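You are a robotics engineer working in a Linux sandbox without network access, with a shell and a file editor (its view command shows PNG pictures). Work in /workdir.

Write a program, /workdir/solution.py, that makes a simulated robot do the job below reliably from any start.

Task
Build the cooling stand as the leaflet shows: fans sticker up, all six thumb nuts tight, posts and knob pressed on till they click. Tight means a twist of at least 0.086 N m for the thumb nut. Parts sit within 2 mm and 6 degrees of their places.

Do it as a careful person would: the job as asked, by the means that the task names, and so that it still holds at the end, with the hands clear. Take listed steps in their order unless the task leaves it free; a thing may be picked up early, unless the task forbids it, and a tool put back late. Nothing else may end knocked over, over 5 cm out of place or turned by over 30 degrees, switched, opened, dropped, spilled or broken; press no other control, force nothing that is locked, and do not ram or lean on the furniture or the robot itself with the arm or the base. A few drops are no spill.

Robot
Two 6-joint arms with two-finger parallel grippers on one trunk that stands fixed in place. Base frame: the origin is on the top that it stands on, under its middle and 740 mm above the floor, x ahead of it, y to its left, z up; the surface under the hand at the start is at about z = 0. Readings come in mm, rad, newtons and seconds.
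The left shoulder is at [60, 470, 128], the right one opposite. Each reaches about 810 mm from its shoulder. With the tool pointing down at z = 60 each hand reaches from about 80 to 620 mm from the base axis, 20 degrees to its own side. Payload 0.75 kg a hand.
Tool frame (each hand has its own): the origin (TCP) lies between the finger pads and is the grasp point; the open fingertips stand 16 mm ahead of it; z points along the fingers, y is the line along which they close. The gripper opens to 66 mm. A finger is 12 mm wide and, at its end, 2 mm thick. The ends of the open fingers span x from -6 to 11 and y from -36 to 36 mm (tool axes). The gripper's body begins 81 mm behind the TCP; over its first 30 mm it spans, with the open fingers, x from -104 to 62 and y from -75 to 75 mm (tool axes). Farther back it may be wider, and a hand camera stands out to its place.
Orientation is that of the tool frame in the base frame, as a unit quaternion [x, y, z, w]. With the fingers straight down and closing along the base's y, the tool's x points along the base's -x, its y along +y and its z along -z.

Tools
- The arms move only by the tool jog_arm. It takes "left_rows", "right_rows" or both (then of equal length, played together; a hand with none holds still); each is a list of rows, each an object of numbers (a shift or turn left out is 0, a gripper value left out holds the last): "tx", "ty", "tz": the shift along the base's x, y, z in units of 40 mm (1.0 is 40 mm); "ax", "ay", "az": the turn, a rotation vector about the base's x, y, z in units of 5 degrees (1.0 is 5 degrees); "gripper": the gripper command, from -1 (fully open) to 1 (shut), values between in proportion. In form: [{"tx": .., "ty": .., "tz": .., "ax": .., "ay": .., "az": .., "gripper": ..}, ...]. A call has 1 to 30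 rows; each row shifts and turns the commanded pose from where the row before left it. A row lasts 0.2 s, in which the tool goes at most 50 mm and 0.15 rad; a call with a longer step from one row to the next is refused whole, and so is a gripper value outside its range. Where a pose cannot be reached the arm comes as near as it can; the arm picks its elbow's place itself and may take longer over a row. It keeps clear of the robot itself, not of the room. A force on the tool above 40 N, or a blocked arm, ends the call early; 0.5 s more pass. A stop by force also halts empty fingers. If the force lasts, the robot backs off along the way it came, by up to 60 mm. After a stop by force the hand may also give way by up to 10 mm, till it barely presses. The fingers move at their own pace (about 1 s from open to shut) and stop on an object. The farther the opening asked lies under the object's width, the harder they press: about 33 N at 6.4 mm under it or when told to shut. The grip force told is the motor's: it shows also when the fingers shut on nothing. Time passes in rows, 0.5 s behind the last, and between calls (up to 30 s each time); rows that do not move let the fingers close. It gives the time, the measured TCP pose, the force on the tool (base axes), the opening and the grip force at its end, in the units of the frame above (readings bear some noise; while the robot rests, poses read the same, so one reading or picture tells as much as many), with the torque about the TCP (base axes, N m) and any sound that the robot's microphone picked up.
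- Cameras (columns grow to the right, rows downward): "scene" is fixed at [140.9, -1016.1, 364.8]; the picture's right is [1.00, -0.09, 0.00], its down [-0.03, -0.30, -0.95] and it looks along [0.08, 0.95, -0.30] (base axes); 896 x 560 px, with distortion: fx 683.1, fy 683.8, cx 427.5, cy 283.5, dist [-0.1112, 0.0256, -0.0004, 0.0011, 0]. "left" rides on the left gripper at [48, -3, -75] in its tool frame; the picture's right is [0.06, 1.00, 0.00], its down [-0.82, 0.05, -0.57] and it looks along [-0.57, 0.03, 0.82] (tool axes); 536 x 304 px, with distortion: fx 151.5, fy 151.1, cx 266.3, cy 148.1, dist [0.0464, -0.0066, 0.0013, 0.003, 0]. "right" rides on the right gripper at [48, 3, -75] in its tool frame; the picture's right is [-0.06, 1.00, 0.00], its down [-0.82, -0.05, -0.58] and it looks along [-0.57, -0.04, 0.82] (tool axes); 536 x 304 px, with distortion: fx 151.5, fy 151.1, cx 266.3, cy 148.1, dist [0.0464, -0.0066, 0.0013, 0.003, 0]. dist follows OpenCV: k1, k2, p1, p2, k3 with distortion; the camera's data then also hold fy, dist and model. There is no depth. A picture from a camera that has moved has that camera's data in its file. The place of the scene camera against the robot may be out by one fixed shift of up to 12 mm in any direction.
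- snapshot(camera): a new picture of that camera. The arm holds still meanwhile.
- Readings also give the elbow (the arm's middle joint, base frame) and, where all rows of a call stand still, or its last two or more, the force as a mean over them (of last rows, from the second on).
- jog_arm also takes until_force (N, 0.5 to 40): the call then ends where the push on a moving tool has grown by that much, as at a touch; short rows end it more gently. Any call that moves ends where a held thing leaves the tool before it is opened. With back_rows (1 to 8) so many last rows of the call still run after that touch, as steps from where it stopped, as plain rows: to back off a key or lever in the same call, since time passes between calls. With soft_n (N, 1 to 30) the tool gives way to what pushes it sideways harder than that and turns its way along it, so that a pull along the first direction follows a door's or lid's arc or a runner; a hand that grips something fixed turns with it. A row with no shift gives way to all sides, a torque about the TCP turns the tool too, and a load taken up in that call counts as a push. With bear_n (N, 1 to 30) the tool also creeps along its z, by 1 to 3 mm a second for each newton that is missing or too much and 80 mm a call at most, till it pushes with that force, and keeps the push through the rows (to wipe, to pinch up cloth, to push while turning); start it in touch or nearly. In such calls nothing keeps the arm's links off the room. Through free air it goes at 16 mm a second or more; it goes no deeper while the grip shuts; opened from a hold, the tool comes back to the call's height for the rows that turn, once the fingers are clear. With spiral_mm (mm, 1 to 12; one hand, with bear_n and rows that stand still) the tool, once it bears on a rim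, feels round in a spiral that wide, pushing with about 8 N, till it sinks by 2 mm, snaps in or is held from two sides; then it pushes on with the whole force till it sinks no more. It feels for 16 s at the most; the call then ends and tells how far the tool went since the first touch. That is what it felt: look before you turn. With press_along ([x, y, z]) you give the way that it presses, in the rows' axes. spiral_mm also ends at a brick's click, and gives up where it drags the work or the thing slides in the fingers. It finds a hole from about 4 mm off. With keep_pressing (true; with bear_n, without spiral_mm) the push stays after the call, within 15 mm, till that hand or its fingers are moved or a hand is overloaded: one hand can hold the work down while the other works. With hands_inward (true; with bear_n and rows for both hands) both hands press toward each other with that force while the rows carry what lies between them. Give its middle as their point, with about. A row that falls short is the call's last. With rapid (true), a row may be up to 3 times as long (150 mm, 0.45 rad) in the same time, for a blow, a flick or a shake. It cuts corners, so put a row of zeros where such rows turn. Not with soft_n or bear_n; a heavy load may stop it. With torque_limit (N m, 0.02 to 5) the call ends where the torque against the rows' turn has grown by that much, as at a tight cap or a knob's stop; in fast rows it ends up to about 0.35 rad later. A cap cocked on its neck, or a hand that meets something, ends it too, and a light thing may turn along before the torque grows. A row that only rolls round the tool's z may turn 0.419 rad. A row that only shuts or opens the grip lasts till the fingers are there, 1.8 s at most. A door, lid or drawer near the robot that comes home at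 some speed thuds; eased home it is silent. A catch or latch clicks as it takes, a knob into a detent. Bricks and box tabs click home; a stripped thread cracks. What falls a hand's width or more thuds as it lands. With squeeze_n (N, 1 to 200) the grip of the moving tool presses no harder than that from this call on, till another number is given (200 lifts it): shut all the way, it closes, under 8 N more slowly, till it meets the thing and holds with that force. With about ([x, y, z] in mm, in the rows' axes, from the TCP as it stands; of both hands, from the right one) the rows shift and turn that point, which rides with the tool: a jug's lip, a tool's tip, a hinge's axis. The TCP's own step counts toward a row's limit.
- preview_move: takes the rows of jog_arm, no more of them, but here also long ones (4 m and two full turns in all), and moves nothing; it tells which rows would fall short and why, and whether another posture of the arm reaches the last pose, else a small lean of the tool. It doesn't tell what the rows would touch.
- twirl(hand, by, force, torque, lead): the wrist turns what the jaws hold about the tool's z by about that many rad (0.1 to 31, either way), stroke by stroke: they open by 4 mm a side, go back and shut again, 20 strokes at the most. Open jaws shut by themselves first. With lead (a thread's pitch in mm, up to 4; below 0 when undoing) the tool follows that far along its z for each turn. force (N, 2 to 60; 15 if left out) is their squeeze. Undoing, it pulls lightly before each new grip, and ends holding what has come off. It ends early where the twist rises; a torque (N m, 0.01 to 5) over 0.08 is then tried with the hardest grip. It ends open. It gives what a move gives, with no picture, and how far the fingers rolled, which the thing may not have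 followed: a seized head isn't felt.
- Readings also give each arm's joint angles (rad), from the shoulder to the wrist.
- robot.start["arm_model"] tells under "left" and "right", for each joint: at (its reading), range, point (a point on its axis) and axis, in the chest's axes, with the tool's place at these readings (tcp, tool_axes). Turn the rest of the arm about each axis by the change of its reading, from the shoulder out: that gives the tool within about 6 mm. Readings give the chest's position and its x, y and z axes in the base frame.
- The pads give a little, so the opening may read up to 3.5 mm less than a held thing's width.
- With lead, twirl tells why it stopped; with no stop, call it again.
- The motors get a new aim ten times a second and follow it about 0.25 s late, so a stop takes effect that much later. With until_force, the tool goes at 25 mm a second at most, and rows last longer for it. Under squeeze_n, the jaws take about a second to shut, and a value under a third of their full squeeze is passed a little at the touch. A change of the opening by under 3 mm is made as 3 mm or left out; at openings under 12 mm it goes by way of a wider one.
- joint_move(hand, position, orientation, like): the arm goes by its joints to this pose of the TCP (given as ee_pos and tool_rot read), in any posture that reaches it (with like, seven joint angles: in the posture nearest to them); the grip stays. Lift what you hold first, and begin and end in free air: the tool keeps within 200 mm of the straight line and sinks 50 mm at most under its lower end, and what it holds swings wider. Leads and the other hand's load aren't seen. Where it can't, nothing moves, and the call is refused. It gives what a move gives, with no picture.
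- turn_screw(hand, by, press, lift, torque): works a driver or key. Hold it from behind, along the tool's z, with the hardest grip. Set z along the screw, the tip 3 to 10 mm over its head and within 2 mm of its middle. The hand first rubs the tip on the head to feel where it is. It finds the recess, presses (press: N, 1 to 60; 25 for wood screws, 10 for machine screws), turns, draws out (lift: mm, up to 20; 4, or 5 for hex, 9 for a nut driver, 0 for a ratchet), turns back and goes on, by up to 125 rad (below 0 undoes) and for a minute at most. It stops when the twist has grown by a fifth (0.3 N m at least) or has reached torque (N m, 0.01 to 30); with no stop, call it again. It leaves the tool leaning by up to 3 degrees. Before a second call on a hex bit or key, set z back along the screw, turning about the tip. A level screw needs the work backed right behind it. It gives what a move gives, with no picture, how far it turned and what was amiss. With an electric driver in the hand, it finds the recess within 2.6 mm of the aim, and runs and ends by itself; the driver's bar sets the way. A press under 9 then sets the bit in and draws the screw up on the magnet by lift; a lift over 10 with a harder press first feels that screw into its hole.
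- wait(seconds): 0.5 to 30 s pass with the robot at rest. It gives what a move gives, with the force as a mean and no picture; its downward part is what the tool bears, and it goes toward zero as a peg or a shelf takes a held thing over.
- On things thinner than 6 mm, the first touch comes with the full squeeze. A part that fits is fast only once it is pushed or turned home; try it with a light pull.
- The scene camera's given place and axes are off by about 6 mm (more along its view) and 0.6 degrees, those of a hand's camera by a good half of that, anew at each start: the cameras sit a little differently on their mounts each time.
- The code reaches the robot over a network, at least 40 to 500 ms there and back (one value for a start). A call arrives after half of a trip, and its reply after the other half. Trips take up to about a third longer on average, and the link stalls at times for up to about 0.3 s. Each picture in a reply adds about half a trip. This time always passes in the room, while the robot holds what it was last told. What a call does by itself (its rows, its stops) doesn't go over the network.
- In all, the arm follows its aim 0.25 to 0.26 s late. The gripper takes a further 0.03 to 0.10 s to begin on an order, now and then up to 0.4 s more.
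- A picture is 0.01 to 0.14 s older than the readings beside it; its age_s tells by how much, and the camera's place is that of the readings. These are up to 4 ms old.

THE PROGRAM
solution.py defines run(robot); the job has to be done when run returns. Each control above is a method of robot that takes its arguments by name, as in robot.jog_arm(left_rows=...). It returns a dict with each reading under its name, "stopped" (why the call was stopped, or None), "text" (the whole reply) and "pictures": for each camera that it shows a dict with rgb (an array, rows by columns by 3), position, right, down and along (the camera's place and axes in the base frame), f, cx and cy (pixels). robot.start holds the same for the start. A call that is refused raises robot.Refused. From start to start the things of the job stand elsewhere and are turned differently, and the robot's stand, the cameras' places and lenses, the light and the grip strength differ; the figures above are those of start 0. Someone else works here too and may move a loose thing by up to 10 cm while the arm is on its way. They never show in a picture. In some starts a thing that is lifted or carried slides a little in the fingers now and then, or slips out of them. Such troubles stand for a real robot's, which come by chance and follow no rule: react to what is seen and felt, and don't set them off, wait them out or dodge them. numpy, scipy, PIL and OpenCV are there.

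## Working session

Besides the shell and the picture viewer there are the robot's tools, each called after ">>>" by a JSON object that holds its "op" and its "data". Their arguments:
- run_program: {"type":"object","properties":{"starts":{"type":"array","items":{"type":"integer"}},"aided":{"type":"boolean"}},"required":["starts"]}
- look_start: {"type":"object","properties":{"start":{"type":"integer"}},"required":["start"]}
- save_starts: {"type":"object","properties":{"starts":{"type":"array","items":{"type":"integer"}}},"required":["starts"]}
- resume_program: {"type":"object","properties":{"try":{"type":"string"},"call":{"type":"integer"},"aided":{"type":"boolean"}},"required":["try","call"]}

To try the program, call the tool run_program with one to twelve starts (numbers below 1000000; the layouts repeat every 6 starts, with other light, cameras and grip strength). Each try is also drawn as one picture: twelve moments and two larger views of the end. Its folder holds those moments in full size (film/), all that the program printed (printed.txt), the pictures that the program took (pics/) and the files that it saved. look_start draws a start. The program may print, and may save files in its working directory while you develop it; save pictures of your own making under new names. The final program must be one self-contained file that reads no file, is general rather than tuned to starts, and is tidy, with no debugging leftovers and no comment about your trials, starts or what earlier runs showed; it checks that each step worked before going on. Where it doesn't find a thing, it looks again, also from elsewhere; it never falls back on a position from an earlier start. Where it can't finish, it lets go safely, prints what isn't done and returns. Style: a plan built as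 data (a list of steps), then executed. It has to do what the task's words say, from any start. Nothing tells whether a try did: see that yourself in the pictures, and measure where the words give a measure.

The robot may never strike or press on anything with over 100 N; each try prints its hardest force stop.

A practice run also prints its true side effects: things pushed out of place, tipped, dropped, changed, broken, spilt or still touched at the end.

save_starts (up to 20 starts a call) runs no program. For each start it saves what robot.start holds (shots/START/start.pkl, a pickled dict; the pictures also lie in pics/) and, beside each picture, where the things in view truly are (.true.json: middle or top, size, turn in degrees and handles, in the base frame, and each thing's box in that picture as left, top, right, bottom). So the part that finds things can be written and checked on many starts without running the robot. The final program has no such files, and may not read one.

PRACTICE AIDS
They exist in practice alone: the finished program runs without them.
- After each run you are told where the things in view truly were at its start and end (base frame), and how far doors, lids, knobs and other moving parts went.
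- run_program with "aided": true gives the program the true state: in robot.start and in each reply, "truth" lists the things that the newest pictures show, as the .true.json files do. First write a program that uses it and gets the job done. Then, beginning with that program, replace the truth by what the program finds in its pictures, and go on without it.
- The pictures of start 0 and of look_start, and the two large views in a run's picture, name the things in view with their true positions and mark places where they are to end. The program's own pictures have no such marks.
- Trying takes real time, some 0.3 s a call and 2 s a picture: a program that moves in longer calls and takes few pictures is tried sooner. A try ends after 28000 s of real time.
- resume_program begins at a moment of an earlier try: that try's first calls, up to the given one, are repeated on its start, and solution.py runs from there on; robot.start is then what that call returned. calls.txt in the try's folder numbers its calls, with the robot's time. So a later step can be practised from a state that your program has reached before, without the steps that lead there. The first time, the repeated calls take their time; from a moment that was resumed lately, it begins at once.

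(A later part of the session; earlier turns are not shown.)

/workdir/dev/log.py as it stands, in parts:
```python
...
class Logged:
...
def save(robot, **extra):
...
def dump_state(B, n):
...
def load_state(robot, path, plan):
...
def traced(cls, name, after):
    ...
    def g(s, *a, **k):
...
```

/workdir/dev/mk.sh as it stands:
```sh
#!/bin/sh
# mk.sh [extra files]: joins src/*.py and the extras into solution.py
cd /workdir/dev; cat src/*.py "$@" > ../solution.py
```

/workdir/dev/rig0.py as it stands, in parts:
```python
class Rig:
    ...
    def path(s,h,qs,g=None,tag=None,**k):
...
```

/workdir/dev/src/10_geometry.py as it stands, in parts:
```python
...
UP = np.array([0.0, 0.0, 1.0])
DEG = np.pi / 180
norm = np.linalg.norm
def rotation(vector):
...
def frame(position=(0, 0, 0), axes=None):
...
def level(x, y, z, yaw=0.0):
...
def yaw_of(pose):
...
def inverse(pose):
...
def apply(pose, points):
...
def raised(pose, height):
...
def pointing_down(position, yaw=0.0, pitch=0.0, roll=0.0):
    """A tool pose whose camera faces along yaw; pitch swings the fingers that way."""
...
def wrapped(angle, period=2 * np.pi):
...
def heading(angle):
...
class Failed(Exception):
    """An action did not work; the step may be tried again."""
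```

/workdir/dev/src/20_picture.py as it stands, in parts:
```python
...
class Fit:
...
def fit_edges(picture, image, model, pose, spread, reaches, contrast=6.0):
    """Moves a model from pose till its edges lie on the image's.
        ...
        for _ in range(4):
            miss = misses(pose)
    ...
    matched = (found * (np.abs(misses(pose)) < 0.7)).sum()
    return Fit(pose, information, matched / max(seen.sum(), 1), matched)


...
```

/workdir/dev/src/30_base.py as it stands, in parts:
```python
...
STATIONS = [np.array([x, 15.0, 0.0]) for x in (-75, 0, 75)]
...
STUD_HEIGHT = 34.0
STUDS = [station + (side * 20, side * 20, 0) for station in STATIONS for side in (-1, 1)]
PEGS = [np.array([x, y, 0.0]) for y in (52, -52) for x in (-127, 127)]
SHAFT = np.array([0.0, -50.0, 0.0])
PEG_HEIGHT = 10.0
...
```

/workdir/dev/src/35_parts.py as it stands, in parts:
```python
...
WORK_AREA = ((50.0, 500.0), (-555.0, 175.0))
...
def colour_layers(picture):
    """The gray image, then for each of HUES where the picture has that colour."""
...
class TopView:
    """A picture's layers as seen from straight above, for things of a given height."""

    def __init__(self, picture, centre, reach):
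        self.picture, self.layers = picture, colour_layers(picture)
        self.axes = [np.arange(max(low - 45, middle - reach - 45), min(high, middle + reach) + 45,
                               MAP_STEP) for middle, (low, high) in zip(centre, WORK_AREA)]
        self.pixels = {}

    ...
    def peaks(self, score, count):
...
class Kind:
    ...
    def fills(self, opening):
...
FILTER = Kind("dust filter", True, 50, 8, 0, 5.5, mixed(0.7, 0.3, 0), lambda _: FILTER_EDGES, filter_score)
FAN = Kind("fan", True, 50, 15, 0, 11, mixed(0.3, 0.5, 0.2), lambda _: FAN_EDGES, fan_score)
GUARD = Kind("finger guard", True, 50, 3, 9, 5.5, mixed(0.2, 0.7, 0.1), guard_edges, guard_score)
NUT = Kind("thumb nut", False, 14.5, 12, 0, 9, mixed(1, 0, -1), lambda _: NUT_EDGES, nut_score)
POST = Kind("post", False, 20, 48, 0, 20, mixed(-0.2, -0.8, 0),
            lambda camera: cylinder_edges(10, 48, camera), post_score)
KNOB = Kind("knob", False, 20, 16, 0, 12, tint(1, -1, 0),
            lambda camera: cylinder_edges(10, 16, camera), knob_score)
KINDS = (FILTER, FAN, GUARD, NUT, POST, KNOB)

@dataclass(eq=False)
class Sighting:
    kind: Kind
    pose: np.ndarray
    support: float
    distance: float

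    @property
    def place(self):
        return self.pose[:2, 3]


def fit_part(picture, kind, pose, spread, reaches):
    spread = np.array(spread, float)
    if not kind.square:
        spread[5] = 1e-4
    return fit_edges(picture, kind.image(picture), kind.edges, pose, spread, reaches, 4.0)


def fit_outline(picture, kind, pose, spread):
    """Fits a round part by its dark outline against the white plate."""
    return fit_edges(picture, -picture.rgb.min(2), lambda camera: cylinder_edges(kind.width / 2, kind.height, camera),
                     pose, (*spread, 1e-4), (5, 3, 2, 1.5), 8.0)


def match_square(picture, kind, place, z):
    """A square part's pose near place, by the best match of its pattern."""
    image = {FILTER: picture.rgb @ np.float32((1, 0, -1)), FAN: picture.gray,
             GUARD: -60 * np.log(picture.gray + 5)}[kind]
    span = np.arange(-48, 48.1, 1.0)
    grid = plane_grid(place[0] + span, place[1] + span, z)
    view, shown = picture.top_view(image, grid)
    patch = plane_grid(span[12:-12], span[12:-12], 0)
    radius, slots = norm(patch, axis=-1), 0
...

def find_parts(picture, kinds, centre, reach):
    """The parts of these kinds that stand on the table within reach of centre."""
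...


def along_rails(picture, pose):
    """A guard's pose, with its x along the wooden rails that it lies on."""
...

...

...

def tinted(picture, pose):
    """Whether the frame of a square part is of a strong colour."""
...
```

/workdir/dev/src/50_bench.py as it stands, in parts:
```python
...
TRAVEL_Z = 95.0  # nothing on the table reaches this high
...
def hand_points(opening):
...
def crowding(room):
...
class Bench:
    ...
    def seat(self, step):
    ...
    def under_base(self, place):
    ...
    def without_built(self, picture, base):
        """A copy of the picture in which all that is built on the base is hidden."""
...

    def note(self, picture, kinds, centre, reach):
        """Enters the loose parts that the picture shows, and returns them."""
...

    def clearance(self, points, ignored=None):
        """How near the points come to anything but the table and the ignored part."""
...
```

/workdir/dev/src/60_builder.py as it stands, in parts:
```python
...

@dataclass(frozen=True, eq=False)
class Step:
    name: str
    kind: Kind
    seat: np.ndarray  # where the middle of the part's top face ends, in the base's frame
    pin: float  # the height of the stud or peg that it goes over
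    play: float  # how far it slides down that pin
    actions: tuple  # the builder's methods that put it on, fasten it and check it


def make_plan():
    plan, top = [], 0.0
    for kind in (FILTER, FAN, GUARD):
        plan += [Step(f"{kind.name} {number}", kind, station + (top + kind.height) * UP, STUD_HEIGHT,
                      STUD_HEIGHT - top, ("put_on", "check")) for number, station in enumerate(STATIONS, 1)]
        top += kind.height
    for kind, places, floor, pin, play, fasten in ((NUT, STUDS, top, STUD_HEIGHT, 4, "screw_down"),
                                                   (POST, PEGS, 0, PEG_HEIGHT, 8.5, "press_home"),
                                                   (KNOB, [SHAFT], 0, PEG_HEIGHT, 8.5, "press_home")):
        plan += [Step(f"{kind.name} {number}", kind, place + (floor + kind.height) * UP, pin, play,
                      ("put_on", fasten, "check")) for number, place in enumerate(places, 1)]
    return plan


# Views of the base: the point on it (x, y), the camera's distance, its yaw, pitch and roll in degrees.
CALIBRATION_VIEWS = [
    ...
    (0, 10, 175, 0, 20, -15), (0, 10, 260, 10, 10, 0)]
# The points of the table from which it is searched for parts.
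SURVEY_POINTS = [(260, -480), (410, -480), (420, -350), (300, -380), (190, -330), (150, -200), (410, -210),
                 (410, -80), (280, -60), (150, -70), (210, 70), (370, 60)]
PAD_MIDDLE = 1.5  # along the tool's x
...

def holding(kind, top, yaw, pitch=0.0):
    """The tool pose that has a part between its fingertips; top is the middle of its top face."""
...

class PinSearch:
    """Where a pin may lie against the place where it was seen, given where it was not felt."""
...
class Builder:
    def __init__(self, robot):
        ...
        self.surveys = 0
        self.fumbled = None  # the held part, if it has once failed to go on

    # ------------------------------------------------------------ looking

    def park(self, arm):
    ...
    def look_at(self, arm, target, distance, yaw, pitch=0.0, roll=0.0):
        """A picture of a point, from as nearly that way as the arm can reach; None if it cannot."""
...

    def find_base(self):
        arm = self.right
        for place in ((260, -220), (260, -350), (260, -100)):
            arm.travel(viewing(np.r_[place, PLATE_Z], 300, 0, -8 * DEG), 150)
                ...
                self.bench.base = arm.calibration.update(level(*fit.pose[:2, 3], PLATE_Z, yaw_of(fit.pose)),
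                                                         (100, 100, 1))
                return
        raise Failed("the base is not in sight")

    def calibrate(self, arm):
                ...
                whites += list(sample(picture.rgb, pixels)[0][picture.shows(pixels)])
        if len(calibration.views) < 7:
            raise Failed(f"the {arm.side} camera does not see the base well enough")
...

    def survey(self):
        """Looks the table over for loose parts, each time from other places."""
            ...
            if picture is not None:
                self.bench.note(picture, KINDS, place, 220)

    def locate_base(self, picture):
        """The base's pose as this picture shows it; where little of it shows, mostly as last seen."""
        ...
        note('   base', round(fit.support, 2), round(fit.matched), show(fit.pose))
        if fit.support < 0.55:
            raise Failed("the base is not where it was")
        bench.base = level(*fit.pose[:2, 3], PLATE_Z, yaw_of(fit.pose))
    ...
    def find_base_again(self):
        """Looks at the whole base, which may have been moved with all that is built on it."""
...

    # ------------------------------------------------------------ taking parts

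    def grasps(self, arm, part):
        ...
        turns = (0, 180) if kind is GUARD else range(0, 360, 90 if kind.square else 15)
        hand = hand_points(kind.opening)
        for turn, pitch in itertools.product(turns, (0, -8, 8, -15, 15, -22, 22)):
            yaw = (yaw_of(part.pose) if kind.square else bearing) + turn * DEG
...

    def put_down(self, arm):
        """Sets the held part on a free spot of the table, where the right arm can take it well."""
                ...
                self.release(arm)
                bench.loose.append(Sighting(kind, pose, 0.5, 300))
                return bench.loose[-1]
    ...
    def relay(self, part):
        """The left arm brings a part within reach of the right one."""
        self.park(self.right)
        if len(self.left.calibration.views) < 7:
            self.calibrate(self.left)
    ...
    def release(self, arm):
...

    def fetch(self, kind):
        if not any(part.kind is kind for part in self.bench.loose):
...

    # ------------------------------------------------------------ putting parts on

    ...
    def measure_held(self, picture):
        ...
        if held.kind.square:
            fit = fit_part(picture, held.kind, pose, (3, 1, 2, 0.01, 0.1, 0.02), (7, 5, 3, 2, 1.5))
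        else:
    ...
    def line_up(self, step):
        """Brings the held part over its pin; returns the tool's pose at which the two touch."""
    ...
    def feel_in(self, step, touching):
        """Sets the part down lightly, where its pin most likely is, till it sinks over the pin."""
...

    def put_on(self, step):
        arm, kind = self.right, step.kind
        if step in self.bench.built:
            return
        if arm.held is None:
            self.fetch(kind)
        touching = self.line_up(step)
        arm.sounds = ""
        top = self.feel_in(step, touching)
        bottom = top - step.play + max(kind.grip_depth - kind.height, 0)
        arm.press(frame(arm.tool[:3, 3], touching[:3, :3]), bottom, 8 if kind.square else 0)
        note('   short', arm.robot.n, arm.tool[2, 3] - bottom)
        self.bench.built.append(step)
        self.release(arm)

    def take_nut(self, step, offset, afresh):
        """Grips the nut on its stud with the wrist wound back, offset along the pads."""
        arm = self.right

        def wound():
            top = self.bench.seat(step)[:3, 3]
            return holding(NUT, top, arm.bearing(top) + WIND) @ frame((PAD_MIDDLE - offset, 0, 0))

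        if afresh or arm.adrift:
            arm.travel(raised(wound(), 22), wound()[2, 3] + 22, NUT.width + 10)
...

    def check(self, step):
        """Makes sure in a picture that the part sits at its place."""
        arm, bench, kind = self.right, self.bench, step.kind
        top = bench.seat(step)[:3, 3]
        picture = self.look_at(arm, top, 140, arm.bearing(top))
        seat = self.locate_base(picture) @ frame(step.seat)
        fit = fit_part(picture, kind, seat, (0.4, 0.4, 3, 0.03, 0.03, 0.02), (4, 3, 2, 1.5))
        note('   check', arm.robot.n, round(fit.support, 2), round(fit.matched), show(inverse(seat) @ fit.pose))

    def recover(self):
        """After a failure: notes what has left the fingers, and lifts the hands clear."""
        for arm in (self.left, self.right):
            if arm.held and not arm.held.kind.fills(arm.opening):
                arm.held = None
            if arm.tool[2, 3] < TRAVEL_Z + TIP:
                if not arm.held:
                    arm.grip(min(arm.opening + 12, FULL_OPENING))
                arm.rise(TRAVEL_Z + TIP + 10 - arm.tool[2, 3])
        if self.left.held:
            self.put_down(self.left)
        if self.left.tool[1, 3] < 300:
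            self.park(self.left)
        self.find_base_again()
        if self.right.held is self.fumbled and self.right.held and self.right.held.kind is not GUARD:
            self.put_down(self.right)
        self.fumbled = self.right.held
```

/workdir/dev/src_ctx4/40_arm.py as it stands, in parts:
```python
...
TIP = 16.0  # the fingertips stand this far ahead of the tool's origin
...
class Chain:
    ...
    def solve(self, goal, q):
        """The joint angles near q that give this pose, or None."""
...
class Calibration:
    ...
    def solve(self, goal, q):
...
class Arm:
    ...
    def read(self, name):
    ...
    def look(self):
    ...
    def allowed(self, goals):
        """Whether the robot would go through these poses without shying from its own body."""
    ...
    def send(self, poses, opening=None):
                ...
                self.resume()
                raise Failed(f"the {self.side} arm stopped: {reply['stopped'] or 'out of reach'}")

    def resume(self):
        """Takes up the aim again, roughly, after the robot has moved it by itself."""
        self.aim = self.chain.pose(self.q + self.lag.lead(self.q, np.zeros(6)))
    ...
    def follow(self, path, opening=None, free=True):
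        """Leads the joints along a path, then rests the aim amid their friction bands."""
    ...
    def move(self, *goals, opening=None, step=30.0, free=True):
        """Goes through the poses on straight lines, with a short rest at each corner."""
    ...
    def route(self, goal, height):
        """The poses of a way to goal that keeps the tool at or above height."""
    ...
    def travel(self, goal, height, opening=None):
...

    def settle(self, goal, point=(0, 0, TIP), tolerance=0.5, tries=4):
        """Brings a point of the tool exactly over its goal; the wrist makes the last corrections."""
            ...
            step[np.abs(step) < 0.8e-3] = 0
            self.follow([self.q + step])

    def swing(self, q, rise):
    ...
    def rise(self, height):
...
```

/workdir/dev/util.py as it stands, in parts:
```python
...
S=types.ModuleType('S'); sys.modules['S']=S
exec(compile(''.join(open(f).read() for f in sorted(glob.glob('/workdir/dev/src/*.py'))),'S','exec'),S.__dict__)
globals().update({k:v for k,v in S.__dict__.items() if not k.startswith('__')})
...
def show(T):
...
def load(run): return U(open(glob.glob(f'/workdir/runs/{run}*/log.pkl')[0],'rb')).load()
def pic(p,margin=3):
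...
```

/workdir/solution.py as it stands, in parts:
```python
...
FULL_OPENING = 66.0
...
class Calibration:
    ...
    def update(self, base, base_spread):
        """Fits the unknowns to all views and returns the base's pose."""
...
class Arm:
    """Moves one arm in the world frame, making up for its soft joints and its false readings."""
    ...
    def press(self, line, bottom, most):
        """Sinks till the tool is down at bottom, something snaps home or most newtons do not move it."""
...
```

```bash
cd /workdir/dev; python3 - <<'E'
p='src/35_parts.py'; s=open(p).read()

s=s.replace('''    def __init__(self, picture, centre, reach):
        self.picture, self.layers = picture, colour_layers(picture)
''','''    def __init__(self, picture, centre, reach):
        self.picture, self.layers = picture, colour_layers(picture)
        self.centre, self.reach = centre, reach
''')

old=s[s.index("@dataclass(eq=False)\nclass Sighting"):s.index("def fit_outline")]
new='''@dataclass(eq=False)
class Sighting:
    kind: Kind
    pose: np.ndarray
    support: float = 1.0
    distance: float = 1.0
    fallen: bool = False  # it may lie aslant, or on other things

    @property
    def place(self):
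        return self.pose[:2, 3]

    def overlaps(self, other):
        return (norm(other.place - self.place) < 0.42 * (other.kind.width + self.kind.width)
                and not (self.fallen != other.fallen and self.kind is not other.kind))


def fit_part(picture, kind, pose, spread, reaches):
    """Fits a part near pose; the search widths are in mm."""
    spread = np.array(spread, float)
    if not kind.square:
        spread[5] = 1e-4
    scale = picture.focal[0] / norm(pose[:3, 3] - picture.pose[:3, 3])
    return fit_edges(picture, kind.image(picture), kind.edges, pose, spread,
                     np.maximum(scale * np.array(reaches), 1.5), 4.0)


def fit_lying(picture, kind, pose, fallen=False):
    spread = (3, 3, 3, 0.05, 0.05, 0.1) if fallen else (3, 3, kind.width / 35, 0.01, 0.01, 0.1)
    return fit_part(picture, kind, pose, spread, (4, 2, 2, 0))


'''
s=s.replace(old,new)

old=s[s.index("def find_parts"):s.index("def along_rails")]
new='''def guess_parts(view, kind):
    """Level poses at which the view may show a part of this kind, with how well each matches."""
    picture, z = view.picture, kind.rests_at + kind.height
    if min(len(axis) for axis in view.axes) < 30:
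        return
    for place in view.peaks(kind.score(view).astype(np.float32), 8):
        steep = norm(np.r_[place, z] - picture.pose[:3, 3]) < 1.8 * (picture.pose[2, 3] - z)
        if (steep and norm(place - view.centre) < view.reach
                and all(low < value < high for value, (low, high) in zip(place, WORK_AREA))):
            yield match_square(picture, kind, place, z) if kind.square else (1, level(*place, z))


def find_parts(picture, kinds, centre, reach):
    """The parts of these kinds that stand on the table within reach of centre."""
    view, found = TopView(picture, centre, reach), []
    for kind in kinds:
        for match, pose in guess_parts(view, kind):
            if match < (0.5 if kind is GUARD else 0.35):
                continue
            fit = fit_lying(picture, kind, pose)
            if fit.support < 0.6 or fit.matched < 20 or kind is GUARD and tinted(picture, fit.pose):
                continue
            pose = along_rails(picture, fit.pose) if kind is GUARD else fit.pose
            found.append(Sighting(kind, pose, fit.support * min(match, 1), norm(pose[:3, 3] - picture.pose[:3, 3])))
    return found


def find_fallen(picture, kind, centre, reach):
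    """The parts of a kind within reach of centre, also those that lie aslant or on other things."""
    found, lowered = [], copy.copy(picture)
    tilts = [np.zeros(3)] + [0.4 * heading(k * np.pi / 3) for k in range(6)] * kind.square
    for floor in (0, 25, 50):
        lowered.pose = raised(picture.pose, -floor)
        for _, pose in guess_parts(TopView(lowered, centre, reach), kind):
            fit = max((fit_part(picture, kind, raised(pose, floor) @ frame(axes=rotation(tilt)),
                                (6, 6, 15, *[0.25 if kind.square else 0.01] * 2, 0.2), (5, 4, 3, 2, 2, 0))
                       for tilt in tilts), key=lambda fit: fit.matched)
            if fit.support > 0.6 and fit.matched > 25:
                found.append(Sighting(kind, fit.pose, fit.support, norm(fit.pose[:3, 3] - picture.pose[:3, 3]), True))
    return found


'''
s=s.replace(old,new); open(p,'w').write(s)

p='src/50_bench.py'; s=open(p).read()
old=s[s.index("    def note(self"):s.index("    def clearance")]
new='''    def enter(self, part):
        """Lists a part as loose, unless a better sighting tells of something else at its place."""
        rivals = [other for other in self.loose if other.overlaps(part)]
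        if all(part.support / part.distance > other.support / other.distance for other in rivals):
            self.loose = [other for other in self.loose if other not in rivals] + [part]

    def note(self, picture, centre, reach):
        for part in find_parts(self.without_built(picture, self.base), KINDS, centre, reach):
            if not self.under_base(part.place):
                self.enter(part)

    def see_again(self, picture, part):
        """Brings a part's pose and its surroundings up to date; tells whether it is still there."""
        self.loose.remove(part)
        fit = fit_lying(picture, part.kind, part.pose, part.fallen)
        note('   again', round(fit.support, 2), show(fit.pose))
        if fit.support > 0.5:
            part.pose, part.distance = fit.pose, 1.0
            self.loose.append(part)
        self.note(picture, part.place, 140)
        part.distance = norm(part.pose[:3, 3] - picture.pose[:3, 3])
        return part in self.loose

'''
s=s.replace(old,new); open(p,'w').write(s)

p='src/40_arm.py'; s=open(p).read()
s=s.replace('''                raise Failed(f"the {self.side} arm stopped: {reply['stopped'] or 'out of reach'}")
''','''                raise Failed(f"the {self.side} arm stopped: {reply['stopped'] or 'out of reach'}")
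            if self.held and not self.held.kind.fills(self.opening):
                raise Failed(f"the {self.held.kind.name} slipped out of the fingers")
''')
s=s.replace("def settle(self, goal, point=(0, 0, TIP), tolerance=0.5, tries=4):","def settle(self, goal, point=(0, 0, TIP), tolerance=0.5, tries=4, free=True):")
s=s.replace("            self.follow([self.q + step])\n","            self.follow([self.q + step], free=free)\n")
open(p,'w').write(s)

p='src/60_builder.py'; s=open(p).read()
old=s[s.index("@dataclass(frozen=True, eq=False)\nclass Step"):s.index("# Views of the base")]
new='''@dataclass(frozen=True, eq=False)
class Step:
    name: str
    actions: tuple  # the builder's methods that carry it out and check it
    kind: Kind = None
    seat: np.ndarray = None  # where the middle of the part's top face ends, in the base's frame
    pin: float = 0.0  # the height of the stud or peg that it goes over
    play: float = 0.0  # how far it slides down that pin


def make_plan():
    plan, top = [Step("finding the base", ("find_base",)), Step("finding the parts", ("survey",))], 0.0
    for kind in (FILTER, FAN, GUARD):
        plan += [Step(f"{kind.name} {number}", ("put_on", "check"), kind, station + (top + kind.height) * UP,
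                      STUD_HEIGHT, STUD_HEIGHT - top) for number, station in enumerate(STATIONS, 1)]
        top += kind.height
    for kind, fasten, places, floor, pin, play in ((NUT, "screw_down", STUDS, top, STUD_HEIGHT, 4),
                                                   (POST, "press_home", PEGS, 0, PEG_HEIGHT, 8.5),
                                                   (KNOB, "press_home", [SHAFT], 0, PEG_HEIGHT, 8.5)):
        plan += [Step(f"{kind.name} {number}", ("put_on", fasten, "check"), kind,
                      place + (floor + kind.height) * UP, pin, play) for number, place in enumerate(places, 1)]
    return plan


'''
s=s.replace(old,new)
old=s[s.index("def holding"):s.index("class PinSearch")]
new='''def holding(kind, pitch=0.0, shift=0.0):
    """The tool's pose in a part's frame when it holds the part, shift off its middle along x."""
    axes = pointing_down((0, 0, 0), 0, pitch)[:3, :3]
    depth = kind.grip_depth - 5 * abs(np.sin(pitch))
    return frame((shift, 0, -0.6 * depth) - axes @ (PAD_MIDDLE, 0, TIP - 0.4 * depth), axes)


'''
s=s.replace(old,new)
s=s.replace('''        self.fumbled = None  # the held part, if it has once failed to go on
''','''        self.fumbled = None  # the held part, if it has once failed to go on
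        self.lost = None  # a part that has gone astray, where it was last
''')
s=s.replace('''    def find_base(self):
        arm = self.right
''','''    def find_base(self, _step):
        arm = self.right
        self.park(self.left)
''')
s=s.replace('''                                                         (100, 100, 1))
                return
''','''                                                         (100, 100, 1))
                return self.calibrate(arm)
''')
s=s.replace("    def survey(self):","    def survey(self, _step=None):")
s=s.replace("self.bench.note(picture, KINDS, place, 220)","self.bench.note(picture, place, 220)")
s=s.replace('''        if fit.support < 0.55:
            raise Failed("the base is not where it was")''','''        if fit.support < 0.4 and fit.matched > 18 * fit.support - 0.01:
            raise Failed("the base is not where it was")''')

old=s[s.index("    # ------------------------------------------------------------ taking parts"):s.index("    def put_down")]
new='''    def seek(self, kind, places):
        """Looks round these places for a part that has fallen, and lists the best sighting of it."""
        arm, bench = self.right, self.bench
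        for place in places:
            found = []
            for turn, pitch in ((0, 0), (70, -10), (-70, -10)):
                picture = self.look_at(arm, np.r_[place, 20], 200, arm.bearing(place) + turn * DEG, pitch * DEG)
                if picture is not None:
                    bench.note(picture, place, 220)
                    found += find_fallen(picture, kind, place, 170)
            known = [bench.seat(step) for step in bench.built if step.kind is kind]
            found = [part for part in found if all(norm((part.pose - pose)[:3, 3]) > 8 for pose in known)
                     and not any(other.kind is kind and other.overlaps(part) and other.place is not None
                                 and other in self.before for other in bench.loose)]
            note('   sought', arm.robot.n, [(round(part.support, 2), show(part.pose)) for part in found][:4])
            if found:
                part = max(found, key=lambda part: part.support)
                bench.loose = [other for other in bench.loose if not other.overlaps(part)] + [part]
                return part
        return None

    # ------------------------------------------------------------ taking parts

    def grips(self, arm, part):
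        """The ways to take a part that the arm can reach, as (cost, turn, grip), the best first."""
        kind, bearing, ways = part.kind, arm.bearing(part.place), []
        hand, cramped = hand_points(kind.opening), max(175 - norm(part.place - arm.shoulder[:2]), 0)
        turns = np.arange(0, 360, 180 if kind is GUARD and not part.fallen else 90 if kind.square else 15) * DEG
        if not kind.square:
            turns += bearing - yaw_of(part.pose)
        for turn, pitch, shift in itertools.product(turns, (0, -8, 8, -15, 15, -22, 22, -30),
                                                    (0, -14, 14) if kind.square else [0]):
            grip = holding(kind, pitch * DEG, shift)
            tool = part.pose @ level(0, 0, 0, turn) @ grip
            spin = abs(wrapped(yaw_of(tool) + np.pi - bearing))
            room = self.bench.clearance(apply(tool, hand), part)
            if spin < 155 * DEG:
                ways.append((crowding(room) + spin + 0.3 * cramped * np.sin(spin) + 0.15 * abs(pitch)
                             + 9 * np.arccos(np.clip(-tool[2, 2], -1, 1)) + 0.7 * abs(shift), turn, grip, tool))
        for cost, turn, grip, tool in sorted(ways, key=lambda way: way[0]):
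            if arm.solve(raised(tool, TRAVEL_Z + 40 - tool[2, 3] / 2)) is not None and arm.solve(tool) is not None:
                yield cost, turn, grip

    def choose_grip(self, arm, part):
        """Turns the part's frame to the best way to take it, and returns the tool's pose in that frame."""
        ways = list(itertools.islice(self.grips(arm, part), 40))
        for margin, (_, turn, grip) in itertools.product((6, 2), ways):
            pose, inward = part.pose @ level(0, 0, 0, turn), frame(-margin * heading(arm.bearing(part.place)))
            if arm.allowed([inward @ goal for goal in arm.route(pose @ grip, part.kind.travel_height)[1:]]):
                part.pose = pose
                return grip
        self.bench.loose.remove(part)
        raise Failed(f"no way to take the {part.kind.name}")

    def hover(self, arm, part, goal):
        near = norm((goal - arm.tool)[:2, 3]) < 30
        arm.travel(goal, 0 if near else part.kind.travel_height, part.kind.opening)
        if not self.bench.see_again(arm.look(), part):
            raise Failed(f"the {part.kind.name} is not where it was")

    def pick(self, arm, part):
        kind = part.kind

        def over(height):
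            return part.pose @ raised(grip, height)

        grip = self.choose_grip(arm, part)
        self.hover(arm, part, raised(over(0), kind.grip_depth + max(TRAVEL_Z - part.pose[2, 3], 45)))
        grip = self.choose_grip(arm, part)
        self.hover(arm, part, over(kind.grip_depth + 25))
        arm.move(over(kind.grip_depth + 8))
        arm.settle(over(kind.grip_depth + 4), tolerance=0.8, tries=3)
        arm.move(over(0), step=8, free=False)
        arm.settle(over(0), tolerance=0.8, free=not part.fallen)
        self.bench.loose.remove(part)
        self.lost = part
        if not kind.fills(arm.grip(0)):
            raise Failed(f"the fingers did not close on the {kind.name}")
        seen = inverse(arm.tool) @ part.pose
        arm.held = Sighting(kind, pointing_down((seen[0, 3], self.middle if arm is self.right else 0, seen[2, 3]),
                                                0, np.arctan2(-seen[0, 2], -seen[2, 2])))
        note('   took', arm.robot.n, show(inverse(seen) @ arm.held.pose))
        self.lost = None
        arm.rise(25)

'''
s=s.replace(old,new)
s=s.replace("bench.loose.append(Sighting(kind, pose, 0.5, 300))","bench.loose.append(Sighting(kind, pose, 0.5, 300.0))")
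open(p,'w').write(s)
E
python3 - <<'E'
import sys; sys.path.insert(0,'/workdir/dev')
from util import *
for pitch in (0,.3,-.4):
    seen=inverse(holding(FAN,pitch,5)); print(show(inverse(seen)@pointing_down(seen[:3,3],0,np.arctan2(-seen[0,2],-seen[2,2]))),show(inverse(seen)@pointing_down(seen[:3,3],0,np.arctan2(seen[0,2],-seen[2,2]))))
E
```

```text
[0. 0. 0. 0. 0. 0.] [0. 0. 0. 0. 0. 0.]
[  0.     0.     0.     0.   -34.38   0.  ] [0. 0. 0. 0. 0. 0.]
[ 0.    0.    0.    0.   45.84  0.  ] [0. 0. 0. 0. 0. 0.]
```

```bash
cd /workdir/dev; python3 - <<'E'
p='src/60_builder.py'; s=open(p).read()
s=s.replace("np.arctan2(-seen[0, 2], -seen[2, 2])","np.arctan2(seen[0, 2], -seen[2, 2])")
s=s.replace('''        if fit.support < 0.4 and fit.matched > 18 * fit.support - 0.01:''','''        if fit.support < 0.4 and fit.seen > 18:''')
old=s[s.index("    def seek(self"):s.index("    # ------------------------------------------------------------ taking parts")]
new='''    def seek(self, kind, place):
        """Looks round a place for a part that has fallen; tells whether one was found."""
        arm, bench, found = self.right, self.bench, []
        known = ([bench.seat(step) for step in bench.built if step.kind is kind]
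                 + [part.pose for part in bench.loose if part.kind is kind])
        for turn, pitch in ((0, 0), (70, -10), (-70, -10)):
            picture = self.look_at(arm, np.r_[place, 20], 200, arm.bearing(place) + turn * DEG, pitch * DEG)
            if picture is not None:
                found += [part for part in find_fallen(picture, kind, place, 170)
                          if all(norm((part.pose - pose)[:3, 3]) > 8 for pose in known)]
        note('   sought', arm.robot.n, [(round(part.support, 2), show(part.pose)) for part in sorted(found, key=lambda part: -part.support)][:3])
        if found:
            part = max(found, key=lambda part: part.support)
            bench.loose = [other for other in bench.loose if not other.overlaps(part)] + [part]
        return bool(found)

    def find_part(self, kind):
        """The loose part of a kind that is best taken next: a fallen one first, as it may be in the way."""
        def choices():
            return [part for part in self.bench.loose if part.kind is kind]

        def cost(part):
            return next(self.grips(self.right, part), [100])[0] - 10 * part.support - 1000 * part.fallen

        if self.lost and (self.lost.kind is not kind or self.seek(kind, self.lost.place)):
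            self.lost = None
        if not choices():
            self.survey()
        for place in [self.bench.base[:2, 3]] + SURVEY_POINTS:
            if choices():
                return min(choices(), key=cost)
            self.seek(kind, np.array(place))
        raise Failed(f"no {kind.name} is in sight")

'''
s=s.replace(old,new)
old=s[s.index("    def fetch(self"):s.index("    # ------------------------------------------------------------ putting parts on")]
new='''    def fetch(self, part):
        way = next(self.grips(self.right, part), None)
        far = norm(part.place - self.right.shoulder[:2]) > 570
        if way is None or far and -way[2][2, 2] < np.cos(10 * DEG):
            part = self.relay(part)
        self.pick(self.right, part)

'''
s=s.replace(old,new)
old=s[s.index("    def put_on(self"):s.index("    def take_nut")]
new='''    def put_on(self, step):
        arm, bench, kind = self.right, self.bench, step.kind
        if step in bench.built:
            return
        if arm.held is None:
            part = self.find_part(kind)
            offset = apply(inverse(bench.seat(step)), part.pose[:3, 3])
            if norm(offset[:2]) < 3 and offset[2] < (3 if kind.square else 6.5):
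                bench.loose.remove(part)
                bench.built.append(step)
                return
            self.fetch(part)
        touching = self.line_up(step)
        arm.sounds = ""
        top = self.feel_in(step, touching)
        bottom = top - step.play + max(kind.grip_depth - kind.height, 0)
        arm.press(frame(arm.tool[:3, 3], touching[:3, :3]), bottom, 8 if kind.square else 0)
        note('   short', arm.robot.n, arm.tool[2, 3] - bottom)
        if kind.square and arm.tool[2, 3] > bottom + 4:
            raise Failed(f"the {kind.name} jams on the studs")
        bench.built.append(step)
        self.release(arm)

'''
s=s.replace(old,new)
old=s[s.index("    def check(self"):]
new='''    def check(self, step):
        """Makes sure in a picture that the part sits at its place."""
        arm, bench, kind = self.right, self.bench, step.kind
        top = bench.seat(step)[:3, 3]
        picture = self.look_at(arm, top, 140, arm.bearing(top))
        if picture is None:
            raise Failed(f"the {kind.name}'s place cannot be looked at")
        seat = self.locate_base(picture) @ frame(step.seat)
        fit = fit_part(picture, kind, seat, (0.4, 0.4, 3, 0.03, 0.03, 0.02), (4, 3, 2, 0))
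        note('   check', arm.robot.n, round(fit.support, 2), round(fit.matched), show(inverse(seat) @ fit.pose))
        high = fit.pose[2, 3] > seat[2, 3] + 4
        if fit.support < (0.6 if kind.square else 0.3) or high and kind.square:
            bench.built.remove(step)
            self.lost = Sighting(kind, seat)
            raise Failed(f"the {kind.name} is not at its place")
        if high:
            raise Failed(f"the {kind.name} stands too high")

    # ------------------------------------------------------------ when something goes wrong

    def lift_clear(self):
        """Notes what has left the fingers, and lifts the hands over all that is on the table."""
        for arm in (self.left, self.right):
            if arm.held and not arm.held.kind.fills(arm.opening):
                self.lost, arm.held = Sighting(arm.held.kind, arm.tool @ arm.held.pose), None
            if arm.tool[2, 3] < TRAVEL_Z + TIP:
                if not arm.held:
                    arm.grip(min(arm.opening + 12, FULL_OPENING))
                arm.rise(TRAVEL_Z + TIP + 10 - arm.tool[2, 3])

    def recover(self):
        """Gets ready to try a step again; a part that twice would not go on is gripped afresh."""
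        self.lift_clear()
        if self.left.held:
            self.put_down(self.left)
        if self.left.tool[1, 3] < 300:
            self.park(self.left)
        if len(self.right.calibration.views) >= ENOUGH_VIEWS:
            self.find_base_again()
        if self.right.held and self.right.held is self.fumbled and self.right.held.kind is not GUARD:
            self.put_down(self.right)
        self.fumbled = self.right.held

    def withdraw(self, _step=None):
        """Lays down whatever is held and takes both hands away."""
        self.lift_clear()
        for arm in (self.left, self.right):
            if arm.held:
                self.put_down(arm)
            self.park(arm)


'''
s=s.replace(old,new)
s=s.replace("len(calibration.views) < 7","len(calibration.views) < ENOUGH_VIEWS").replace("len(self.left.calibration.views) < 7","len(self.left.calibration.views) < ENOUGH_VIEWS")
s=s.replace("# The points of the table from which","ENOUGH_VIEWS = 7\n# The points of the table from which")
s=s.replace("(3, 1, 2, 0.01, 0.1, 0.02), (7, 5, 3, 2, 1.5))","(3, 1, 2, 0.01, 0.1, 0.02), (4.5, 3.3, 2, 1.3, 0))")
s=s.replace("""                      place + (floor + kind.height) * UP, pin, play) for number, place in enumerate(places, 1)]
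    return plan
""","""                      place + (floor + kind.height) * UP, pin, play) for number, place in enumerate(places, 1)]
    return plan + [Step("taking the hands away", ("withdraw",))]
""")
open(p,'w').write(s)

p='src/20_picture.py'; s=open(p).read()
s=s.replace('''    support: float
    matched: float

''','''    seen: float  # how many of the model's edge points are in view
    matched: float  # how many of them lie on edges

    @property
    def support(self):
        return self.matched / max(self.seen, 1)

''')
s=s.replace("Fit(pose, information, matched / max(seen.sum(), 1), matched)","Fit(pose, information, seen.sum(), matched)")
open(p,'w').write(s)
E
cat > src/70_run.py <<'E'
# ---------------------------------------------------------------------------- carrying out the plan

ATTEMPTS = 10


def carry_out(builder, step, troubles):
    """Tries a step till it works; tells whether it did."""
    for attempt in range(ATTEMPTS):
        try:
            if attempt:
                builder.recover()
            for action in step.actions:
                getattr(builder, action)(step)
            return True
        except troubles as trouble:
            print(f"{step.name}: {trouble}")
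    return False


def run(robot):
    builder, plan = Builder(robot), make_plan()
    troubles = (Failed, robot.Refused, np.linalg.LinAlgError)
    for number, step in enumerate(plan):
        if not carry_out(builder, step, troubles):
            carry_out(builder, plan[-1], troubles)
            print("Not done:", ", ".join(left.name for left in plan[number:] if left.kind) or step.name)
            return
    print("The cooling stand is built.")
E
cat > e13.py <<'E'
# dev runner: whole plan with trace; optional injected slips
import builtins, random
traced(Builder,'choose_grip',lambda s,r,arm,p: note('  grasp',arm.side,p.kind.name,p.pose[:3,3],'spin',round(wrapped(yaw_of(p.pose@r)+np.pi-arm.bearing(p.place))/DEG),'pitch',round(np.arctan2(r[0,2],-r[2,2])/DEG),'x',round(apply(r,(0,0,TIP))[0])))
traced(Builder,'survey',lambda s,r,*a: note('survey',s.right.robot.n,' '.join(f"{p.kind.name[-4:]}({p.place[0]:.0f},{p.place[1]:.0f})" for p in s.bench.loose)))
SLIP={}
_send=Arm.send
def send(s,poses,opening=None):
    if s.held and SLIP.get('left',0)>0 and opening is None:
        SLIP['rows']=SLIP.get('rows',0)-len(poses)-5
        if SLIP['rows']<0:
            SLIP['left']-=1; SLIP['rows']=random.uniform(*SLIP['span']); k=random.randrange(len(poses)); held,s.held=s.held,None
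            if k>1: _send(s,poses[:k-1])
            _send(s,poses[max(k-1,0):k+2],min(held.kind.width+12,66)); _send(s,[s.aim]*3); s.held=held
            note('  DROPPED',s.robot.n,sys._getframe(3).f_code.co_name,s.tool[:3,3])
            if s.tool[2,3]<TRAVEL_Z: s.held=None; s.rise(25); s.held=held
            return _send(s,[s.aim],0)
    return _send(s,poses,opening)
Arm.send=send
def run(robot):
    robot=Logged(robot); plan=make_plan(); random.seed(int(robot.start['right_ee_pos'][0]*10+robot.start['left_ee_pos'][1]*1000)); fails=[]
    try:
        if robot.start['t']>1:
            B=load_state(robot,STATE,plan); plan=[t for t in plan if t.kind and t not in B.bench.built]
        else: B=Builder(robot)
        BUILDER.append(B)
        for step in plan:
            if step.kind and not WANT(step): continue
            SLIP.update(left=DROPS(step),span=(10,190)); SLIP['rows']=random.uniform(*SLIP['span'])
            for attempt in range(ATTEMPTS):
                robot.tag=step.name; note(step.name,robot.n,'t',B.right.reply['t'])
                try:
                    if attempt: B.recover()
                    for action in step.actions: getattr(B,action)(step)
                    break
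                except (Failed,robot.Refused) as f:
                    note('  FAILED',robot.n,f); fails.append(step.name)
                if attempt>=GIVE_UP: attempt=ATTEMPTS; break
            else: attempt=ATTEMPTS
            if attempt==ATTEMPTS: print('gave up at',step.name); B.withdraw(); return
            dump_state(B,robot.n)
        print('done; retries',len(fails))
    finally: save(robot)
STATE=None; WANT=lambda t: True; DROPS=lambda t: 0; GIVE_UP=10
E
cat > c_drop.py <<'E'
WANT=lambda t: t.kind.square; DROPS=lambda t: int(bool(t.kind)); GIVE_UP=3
E
sed -i 's/Sighting(K\[S\[.held.\]\[0\]\], S\[.held.\]\[1\], 1, 0)/Sighting(K[S["held"][0]], S["held"][1])/' log.py
./mk.sh log.py e13.py c_drop.py; python3 -m pyflakes ../solution.py 2>&1 | head; python3 -c "import ast;ast.parse(open('../solution.py').read())"; grep -n "fit_part(" src/*.py
```

```text
python3.13: No module named pyflakes
src/35_parts.py:185:def fit_part(picture, kind, pose, spread, reaches):
src/35_parts.py:197:    return fit_part(picture, kind, pose, spread, (4, 2, 2, 0))
src/35_parts.py:267:            fit = max((fit_part(picture, kind, raised(pose, floor) @ frame(axes=rotation(tilt)),
src/60_builder.py:337:            fit = fit_part(picture, held.kind, pose, (3, 1, 2, 0.01, 0.1, 0.02), (4.5, 3.3, 2, 1.3, 0))
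src/60_builder.py:470:        fit = fit_part(picture, kind, seat, (0.4, 0.4, 3, 0.03, 0.03, 0.02), (4, 3, 2, 0))
```

```bash
cd /workdir/dev; echo "note=lambda *a:None; show=lambda T:0" > /tmp/stub.py; sed -i "s#^exec(compile(''.join(open(f).read() for f in sorted(glob.glob('/workdir/dev/src/\*.py')))#exec(compile('note=lambda *a:None; show=lambda T:0\\\\n'+''.join(open(f).read() for f in sorted(glob.glob('/workdir/dev/src/*.py')))#" util.py; head -6 util.py | cut -c1-200; cat > a53.py <<'E'
from a51 import *
import time,itertools
for run,n,kind in (('020_start35',1400,POST),('020_start30',1330,POST),('020_start39',650,GUARD),('020_start30',70,FILTER)):
    B,D=builder(run,n); a=B.right; print(run)
    for part in B.bench.loose:
      if part.kind is kind:
        t=time.time(); W=list(itertools.islice(B.grips(a,part),40))
        print(' ',part.place,round(time.time()-t,2),[(round(c),round(wrapped(yaw_of(part.pose)+tu-a.bearing(part.place))/DEG),round(np.arctan2(g[0,2],-g[2,2])/DEG),round(apply(g,(0,0,TIP))[0])) for c,tu,g in W[:7]])
# the false guard
B,D=builder('020_start39',630); p=[p for p in D['pics'] if p['n']==639][0]; g=[q for q in B.bench.loose if q.kind is GUARD and q.place[1]>0][0]; print(g.support,g.distance,fit_lying(pic(p),GUARD,g.pose).support)
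# the filter on the fan
D=load('020_start33')
for p in D['pics']:
    if 172<p['n']<215:
        t=time.time(); F=find_fallen(pic(p),FILTER,np.array([290.,0]),100)
        if F: print(p['n'],round(time.time()-t,1),[(round(f.support,2),show(f.pose).round().tolist()) for f in F if abs(f.place[0]-290)<30])
E
python3 a53.py | sed 's/np.float64//g'
```

```text
import sys,pickle,glob,importlib,types,json
import numpy as np,cv2
np.set_printoptions(precision=2,suppress=True,linewidth=220)
S=types.ModuleType('S'); sys.modules['S']=S
exec(compile('note=lambda *a:None; show=lambda T:0\n'+''.join(open(f).read() for f in sorted(glob.glob('/workdir/dev/src/*.py'))),'S','exec'),S.__dict__)
globals().update({k:v for k,v in S.__dict__.items() if not k.startswith('__')})
020_start35
  [ 185.64 -433.55] 0.26 [(9, 0, 0, 2), (11, 0, -8, 0), (12, 0, -15, 0), (12, 45, 0, 2), (13, -45, 0, 2), (14, -135, 0, 2), (14, 0, -22, -1)]
  [ 198.25 -475.57] 0.26 [(6, -30, 0, 2), (8, -30, -8, 0), (9, -45, 0, 2), (9, -15, 0, 2), (9, -15, -8, 0), (10, -15, -15, 0), (10, 135, 0, 2)]
020_start30
  [ 181.96 -514.89] 0.26 [(3, 0, -8, 0), (4, 0, 0, 2), (5, 0, -15, 0), (6, -15, -8, 0), (6, 15, -8, 0), (7, 0, -22, -1), (8, 15, -15, 0)]
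020_start39
  [ 187.84 -389.55] 0.16 [(30, -37, -8, 1), (30, -37, 0, 2), (31, -37, -15, 1), (32, 143, 8, 2), (32, 143, 0, 2), (33, -37, 8, 2), (33, -37, -22, 1)]
  [207.78  78.11] 0.3 [(8, -75, 22, 2), (9, 105, -22, 1), (11, 105, -30, 1), (16, 105, -15, 15), (18, -75, 22, -12), (18, -75, 22, 16), (18, 105, -22, -13)]Traceback (most recent call last):
  File "/workdir/dev/a53.py", line 4, in <module>
    B,D=builder(run,n); a=B.right; print(run)
        ~~~~~~~^^^^^^^
  File "/workdir/dev/a51.py", line 5, in builder
    D=load(run); f=sorted([f for f in glob.glob(f'/workdir/runs/{run}/states/*') if int(f.split('/')[-1][:-4])<=n],key=lambda f:int(f.split('/')[-1][:-4]))[-1]
                   ~~~~~~~~~~~~~~~~~~~~~~~~~~~~~~~~~~~~~~~~~~~~~~~~~~~~~~~~~~~~~~~~~~~~~~~~~~~~~~~~~~~~~~~~~~~~~~~~~~~~~~~~~~~~~~~~~~~~~~~~~~~~~~~~~~~~~~~~^^^^
IndexError: list index out of range
```

```bash
cd /workdir/dev; python3 - <<'E'
p='src/60_builder.py'; s=open(p).read()
s=s.replace("        hand, cramped = hand_points(kind.opening), max(175 - norm(part.place - arm.shoulder[:2]), 0)\n","        hand = hand_points(kind.opening)\n")
s=s.replace('''            room = self.bench.clearance(apply(tool, hand), part)
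            if spin < 155 * DEG:
                ways.append((crowding(room) + spin + 0.3 * cramped * np.sin(spin) + 0.15 * abs(pitch)
                             + 9 * np.arccos(np.clip(-tool[2, 2], -1, 1)) + 0.7 * abs(shift), turn, grip, tool))
''','''            if spin < 155 * DEG:
                room = self.bench.clearance(apply(tool, hand), part)
                reach = norm((apply(tool, (0, 0, -40)) - arm.shoulder)[:2])
                cramped = max(135 + 40 * min(1.6 * np.sin(spin), 1) - reach, 0)  # by the arm's own body
                lean = np.arccos(min(-tool[2, 2], 1))
                cost = crowding(room) + cramped + spin + 9 * lean + 0.15 * abs(pitch) + 0.7 * abs(shift)
                ways.append((cost, turn, grip, tool))
''')
open(p,'w').write(s)
E
sed -i "s/,('020_start30',70,FILTER))/,('020_start30',90,FILTER))/; s/('020_start30',90,FILTER)/('020_start30',130,FILTER)/" a53.py; python3 a53.py | sed 's/np.float64//g'
```

```text
020_start35
  [ 185.64 -433.55] 0.24 [(11, 0, -8, 0), (11, 0, 0, 2), (12, 0, -15, 0), (14, 0, -22, -1), (14, 15, -30, -2), (15, 15, -22, -1), (16, 0, -30, -2)]
  [ 198.25 -475.57] 0.25 [(7, -15, -15, 0), (9, -15, -22, -1), (11, 0, -8, 0), (11, -15, -30, -2), (11, 0, -15, 0), (12, 15, -15, 0), (12, -15, -8, 0)]
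020_start30
  [ 181.96 -514.89] 0.24 [(3, 0, -8, 0), (5, 0, -15, 0), (7, 0, -22, -1), (7, 0, 0, 2), (9, 0, -30, -2), (9, 15, -22, -1), (9, -15, -22, -1)]
020_start39
  [ 187.84 -389.55] 0.16 [(30, -37, -30, 1), (32, -37, -15, 15), (33, -37, -22, 1), (33, -37, -22, 15), (35, 143, 15, -12), (35, 143, 22, -12), (35, -37, -30, 15)]
  [207.78  78.11] 0.29 [(8, -75, 22, 2), (9, 105, -22, 1), (11, 105, -30, 1), (16, 105, -15, 15), (18, -75, 22, -12), (18, -75, 22, 16), (18, 105, -22, -13)]
020_start30
  [394.44 107.14] 0.83 []
  [297.8  116.59] 0.77 [(12, -136, -30, 1), (21, 134, -30, 15), (21, -136, -30, 15)]Traceback (most recent call last):
  File "/workdir/dev/a53.py", line 10, in <module>
    B,D=builder('020_start39',630); p=[p for p in D['pics'] if p['n']==639][0]; g=[q for q in B.bench.loose if q.kind is GUARD and q.place[1]>0][0]; print(g.support,g.distance,fit_lying(pic(p),GUARD,g.pose).support)
                                                                                  ~~~~~~~~~~~~~~~~~~~~~~~~~~~~~~~~~~~~~~~~~~~~~~~~~~~~~~~~~~~~~~^^^
IndexError: list index out of range
```

```bash
cd /workdir/dev; sed -i "s/B,D=builder('020_start39',630)/B,D=builder('020_start39',650)/" a53.py; python3 a53.py | sed 's/np.float64//g' | tail -n +12
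```

```text
0.42545674165888314 280.13225131129445 0.23684210526315788
173 0.6 []
178 0.8 []
202 1.4 [((0.99), [293.0, -2.0, 22.0, -0.0, 0.0, 27.0]), ((0.99), [293.0, -2.0, 22.0, -0.0, 0.0, 27.0])]
203 1.6 [((0.99), [293.0, -2.0, 22.0, -1.0, 0.0, 27.0]), ((0.99), [293.0, -2.0, 22.0, -1.0, 0.0, 27.0])]
206 2.1 [((1.0), [294.0, 1.0, 19.0, 0.0, -0.0, 27.0]), ((1.0), [294.0, -1.0, 21.0, 0.0, 0.0, 27.0])]
209 1.1 []
212 0.5 []
```

```bash
cd /workdir/dev; ./mk.sh log.py e13.py c_drop.py
```

```text
(no output)
```

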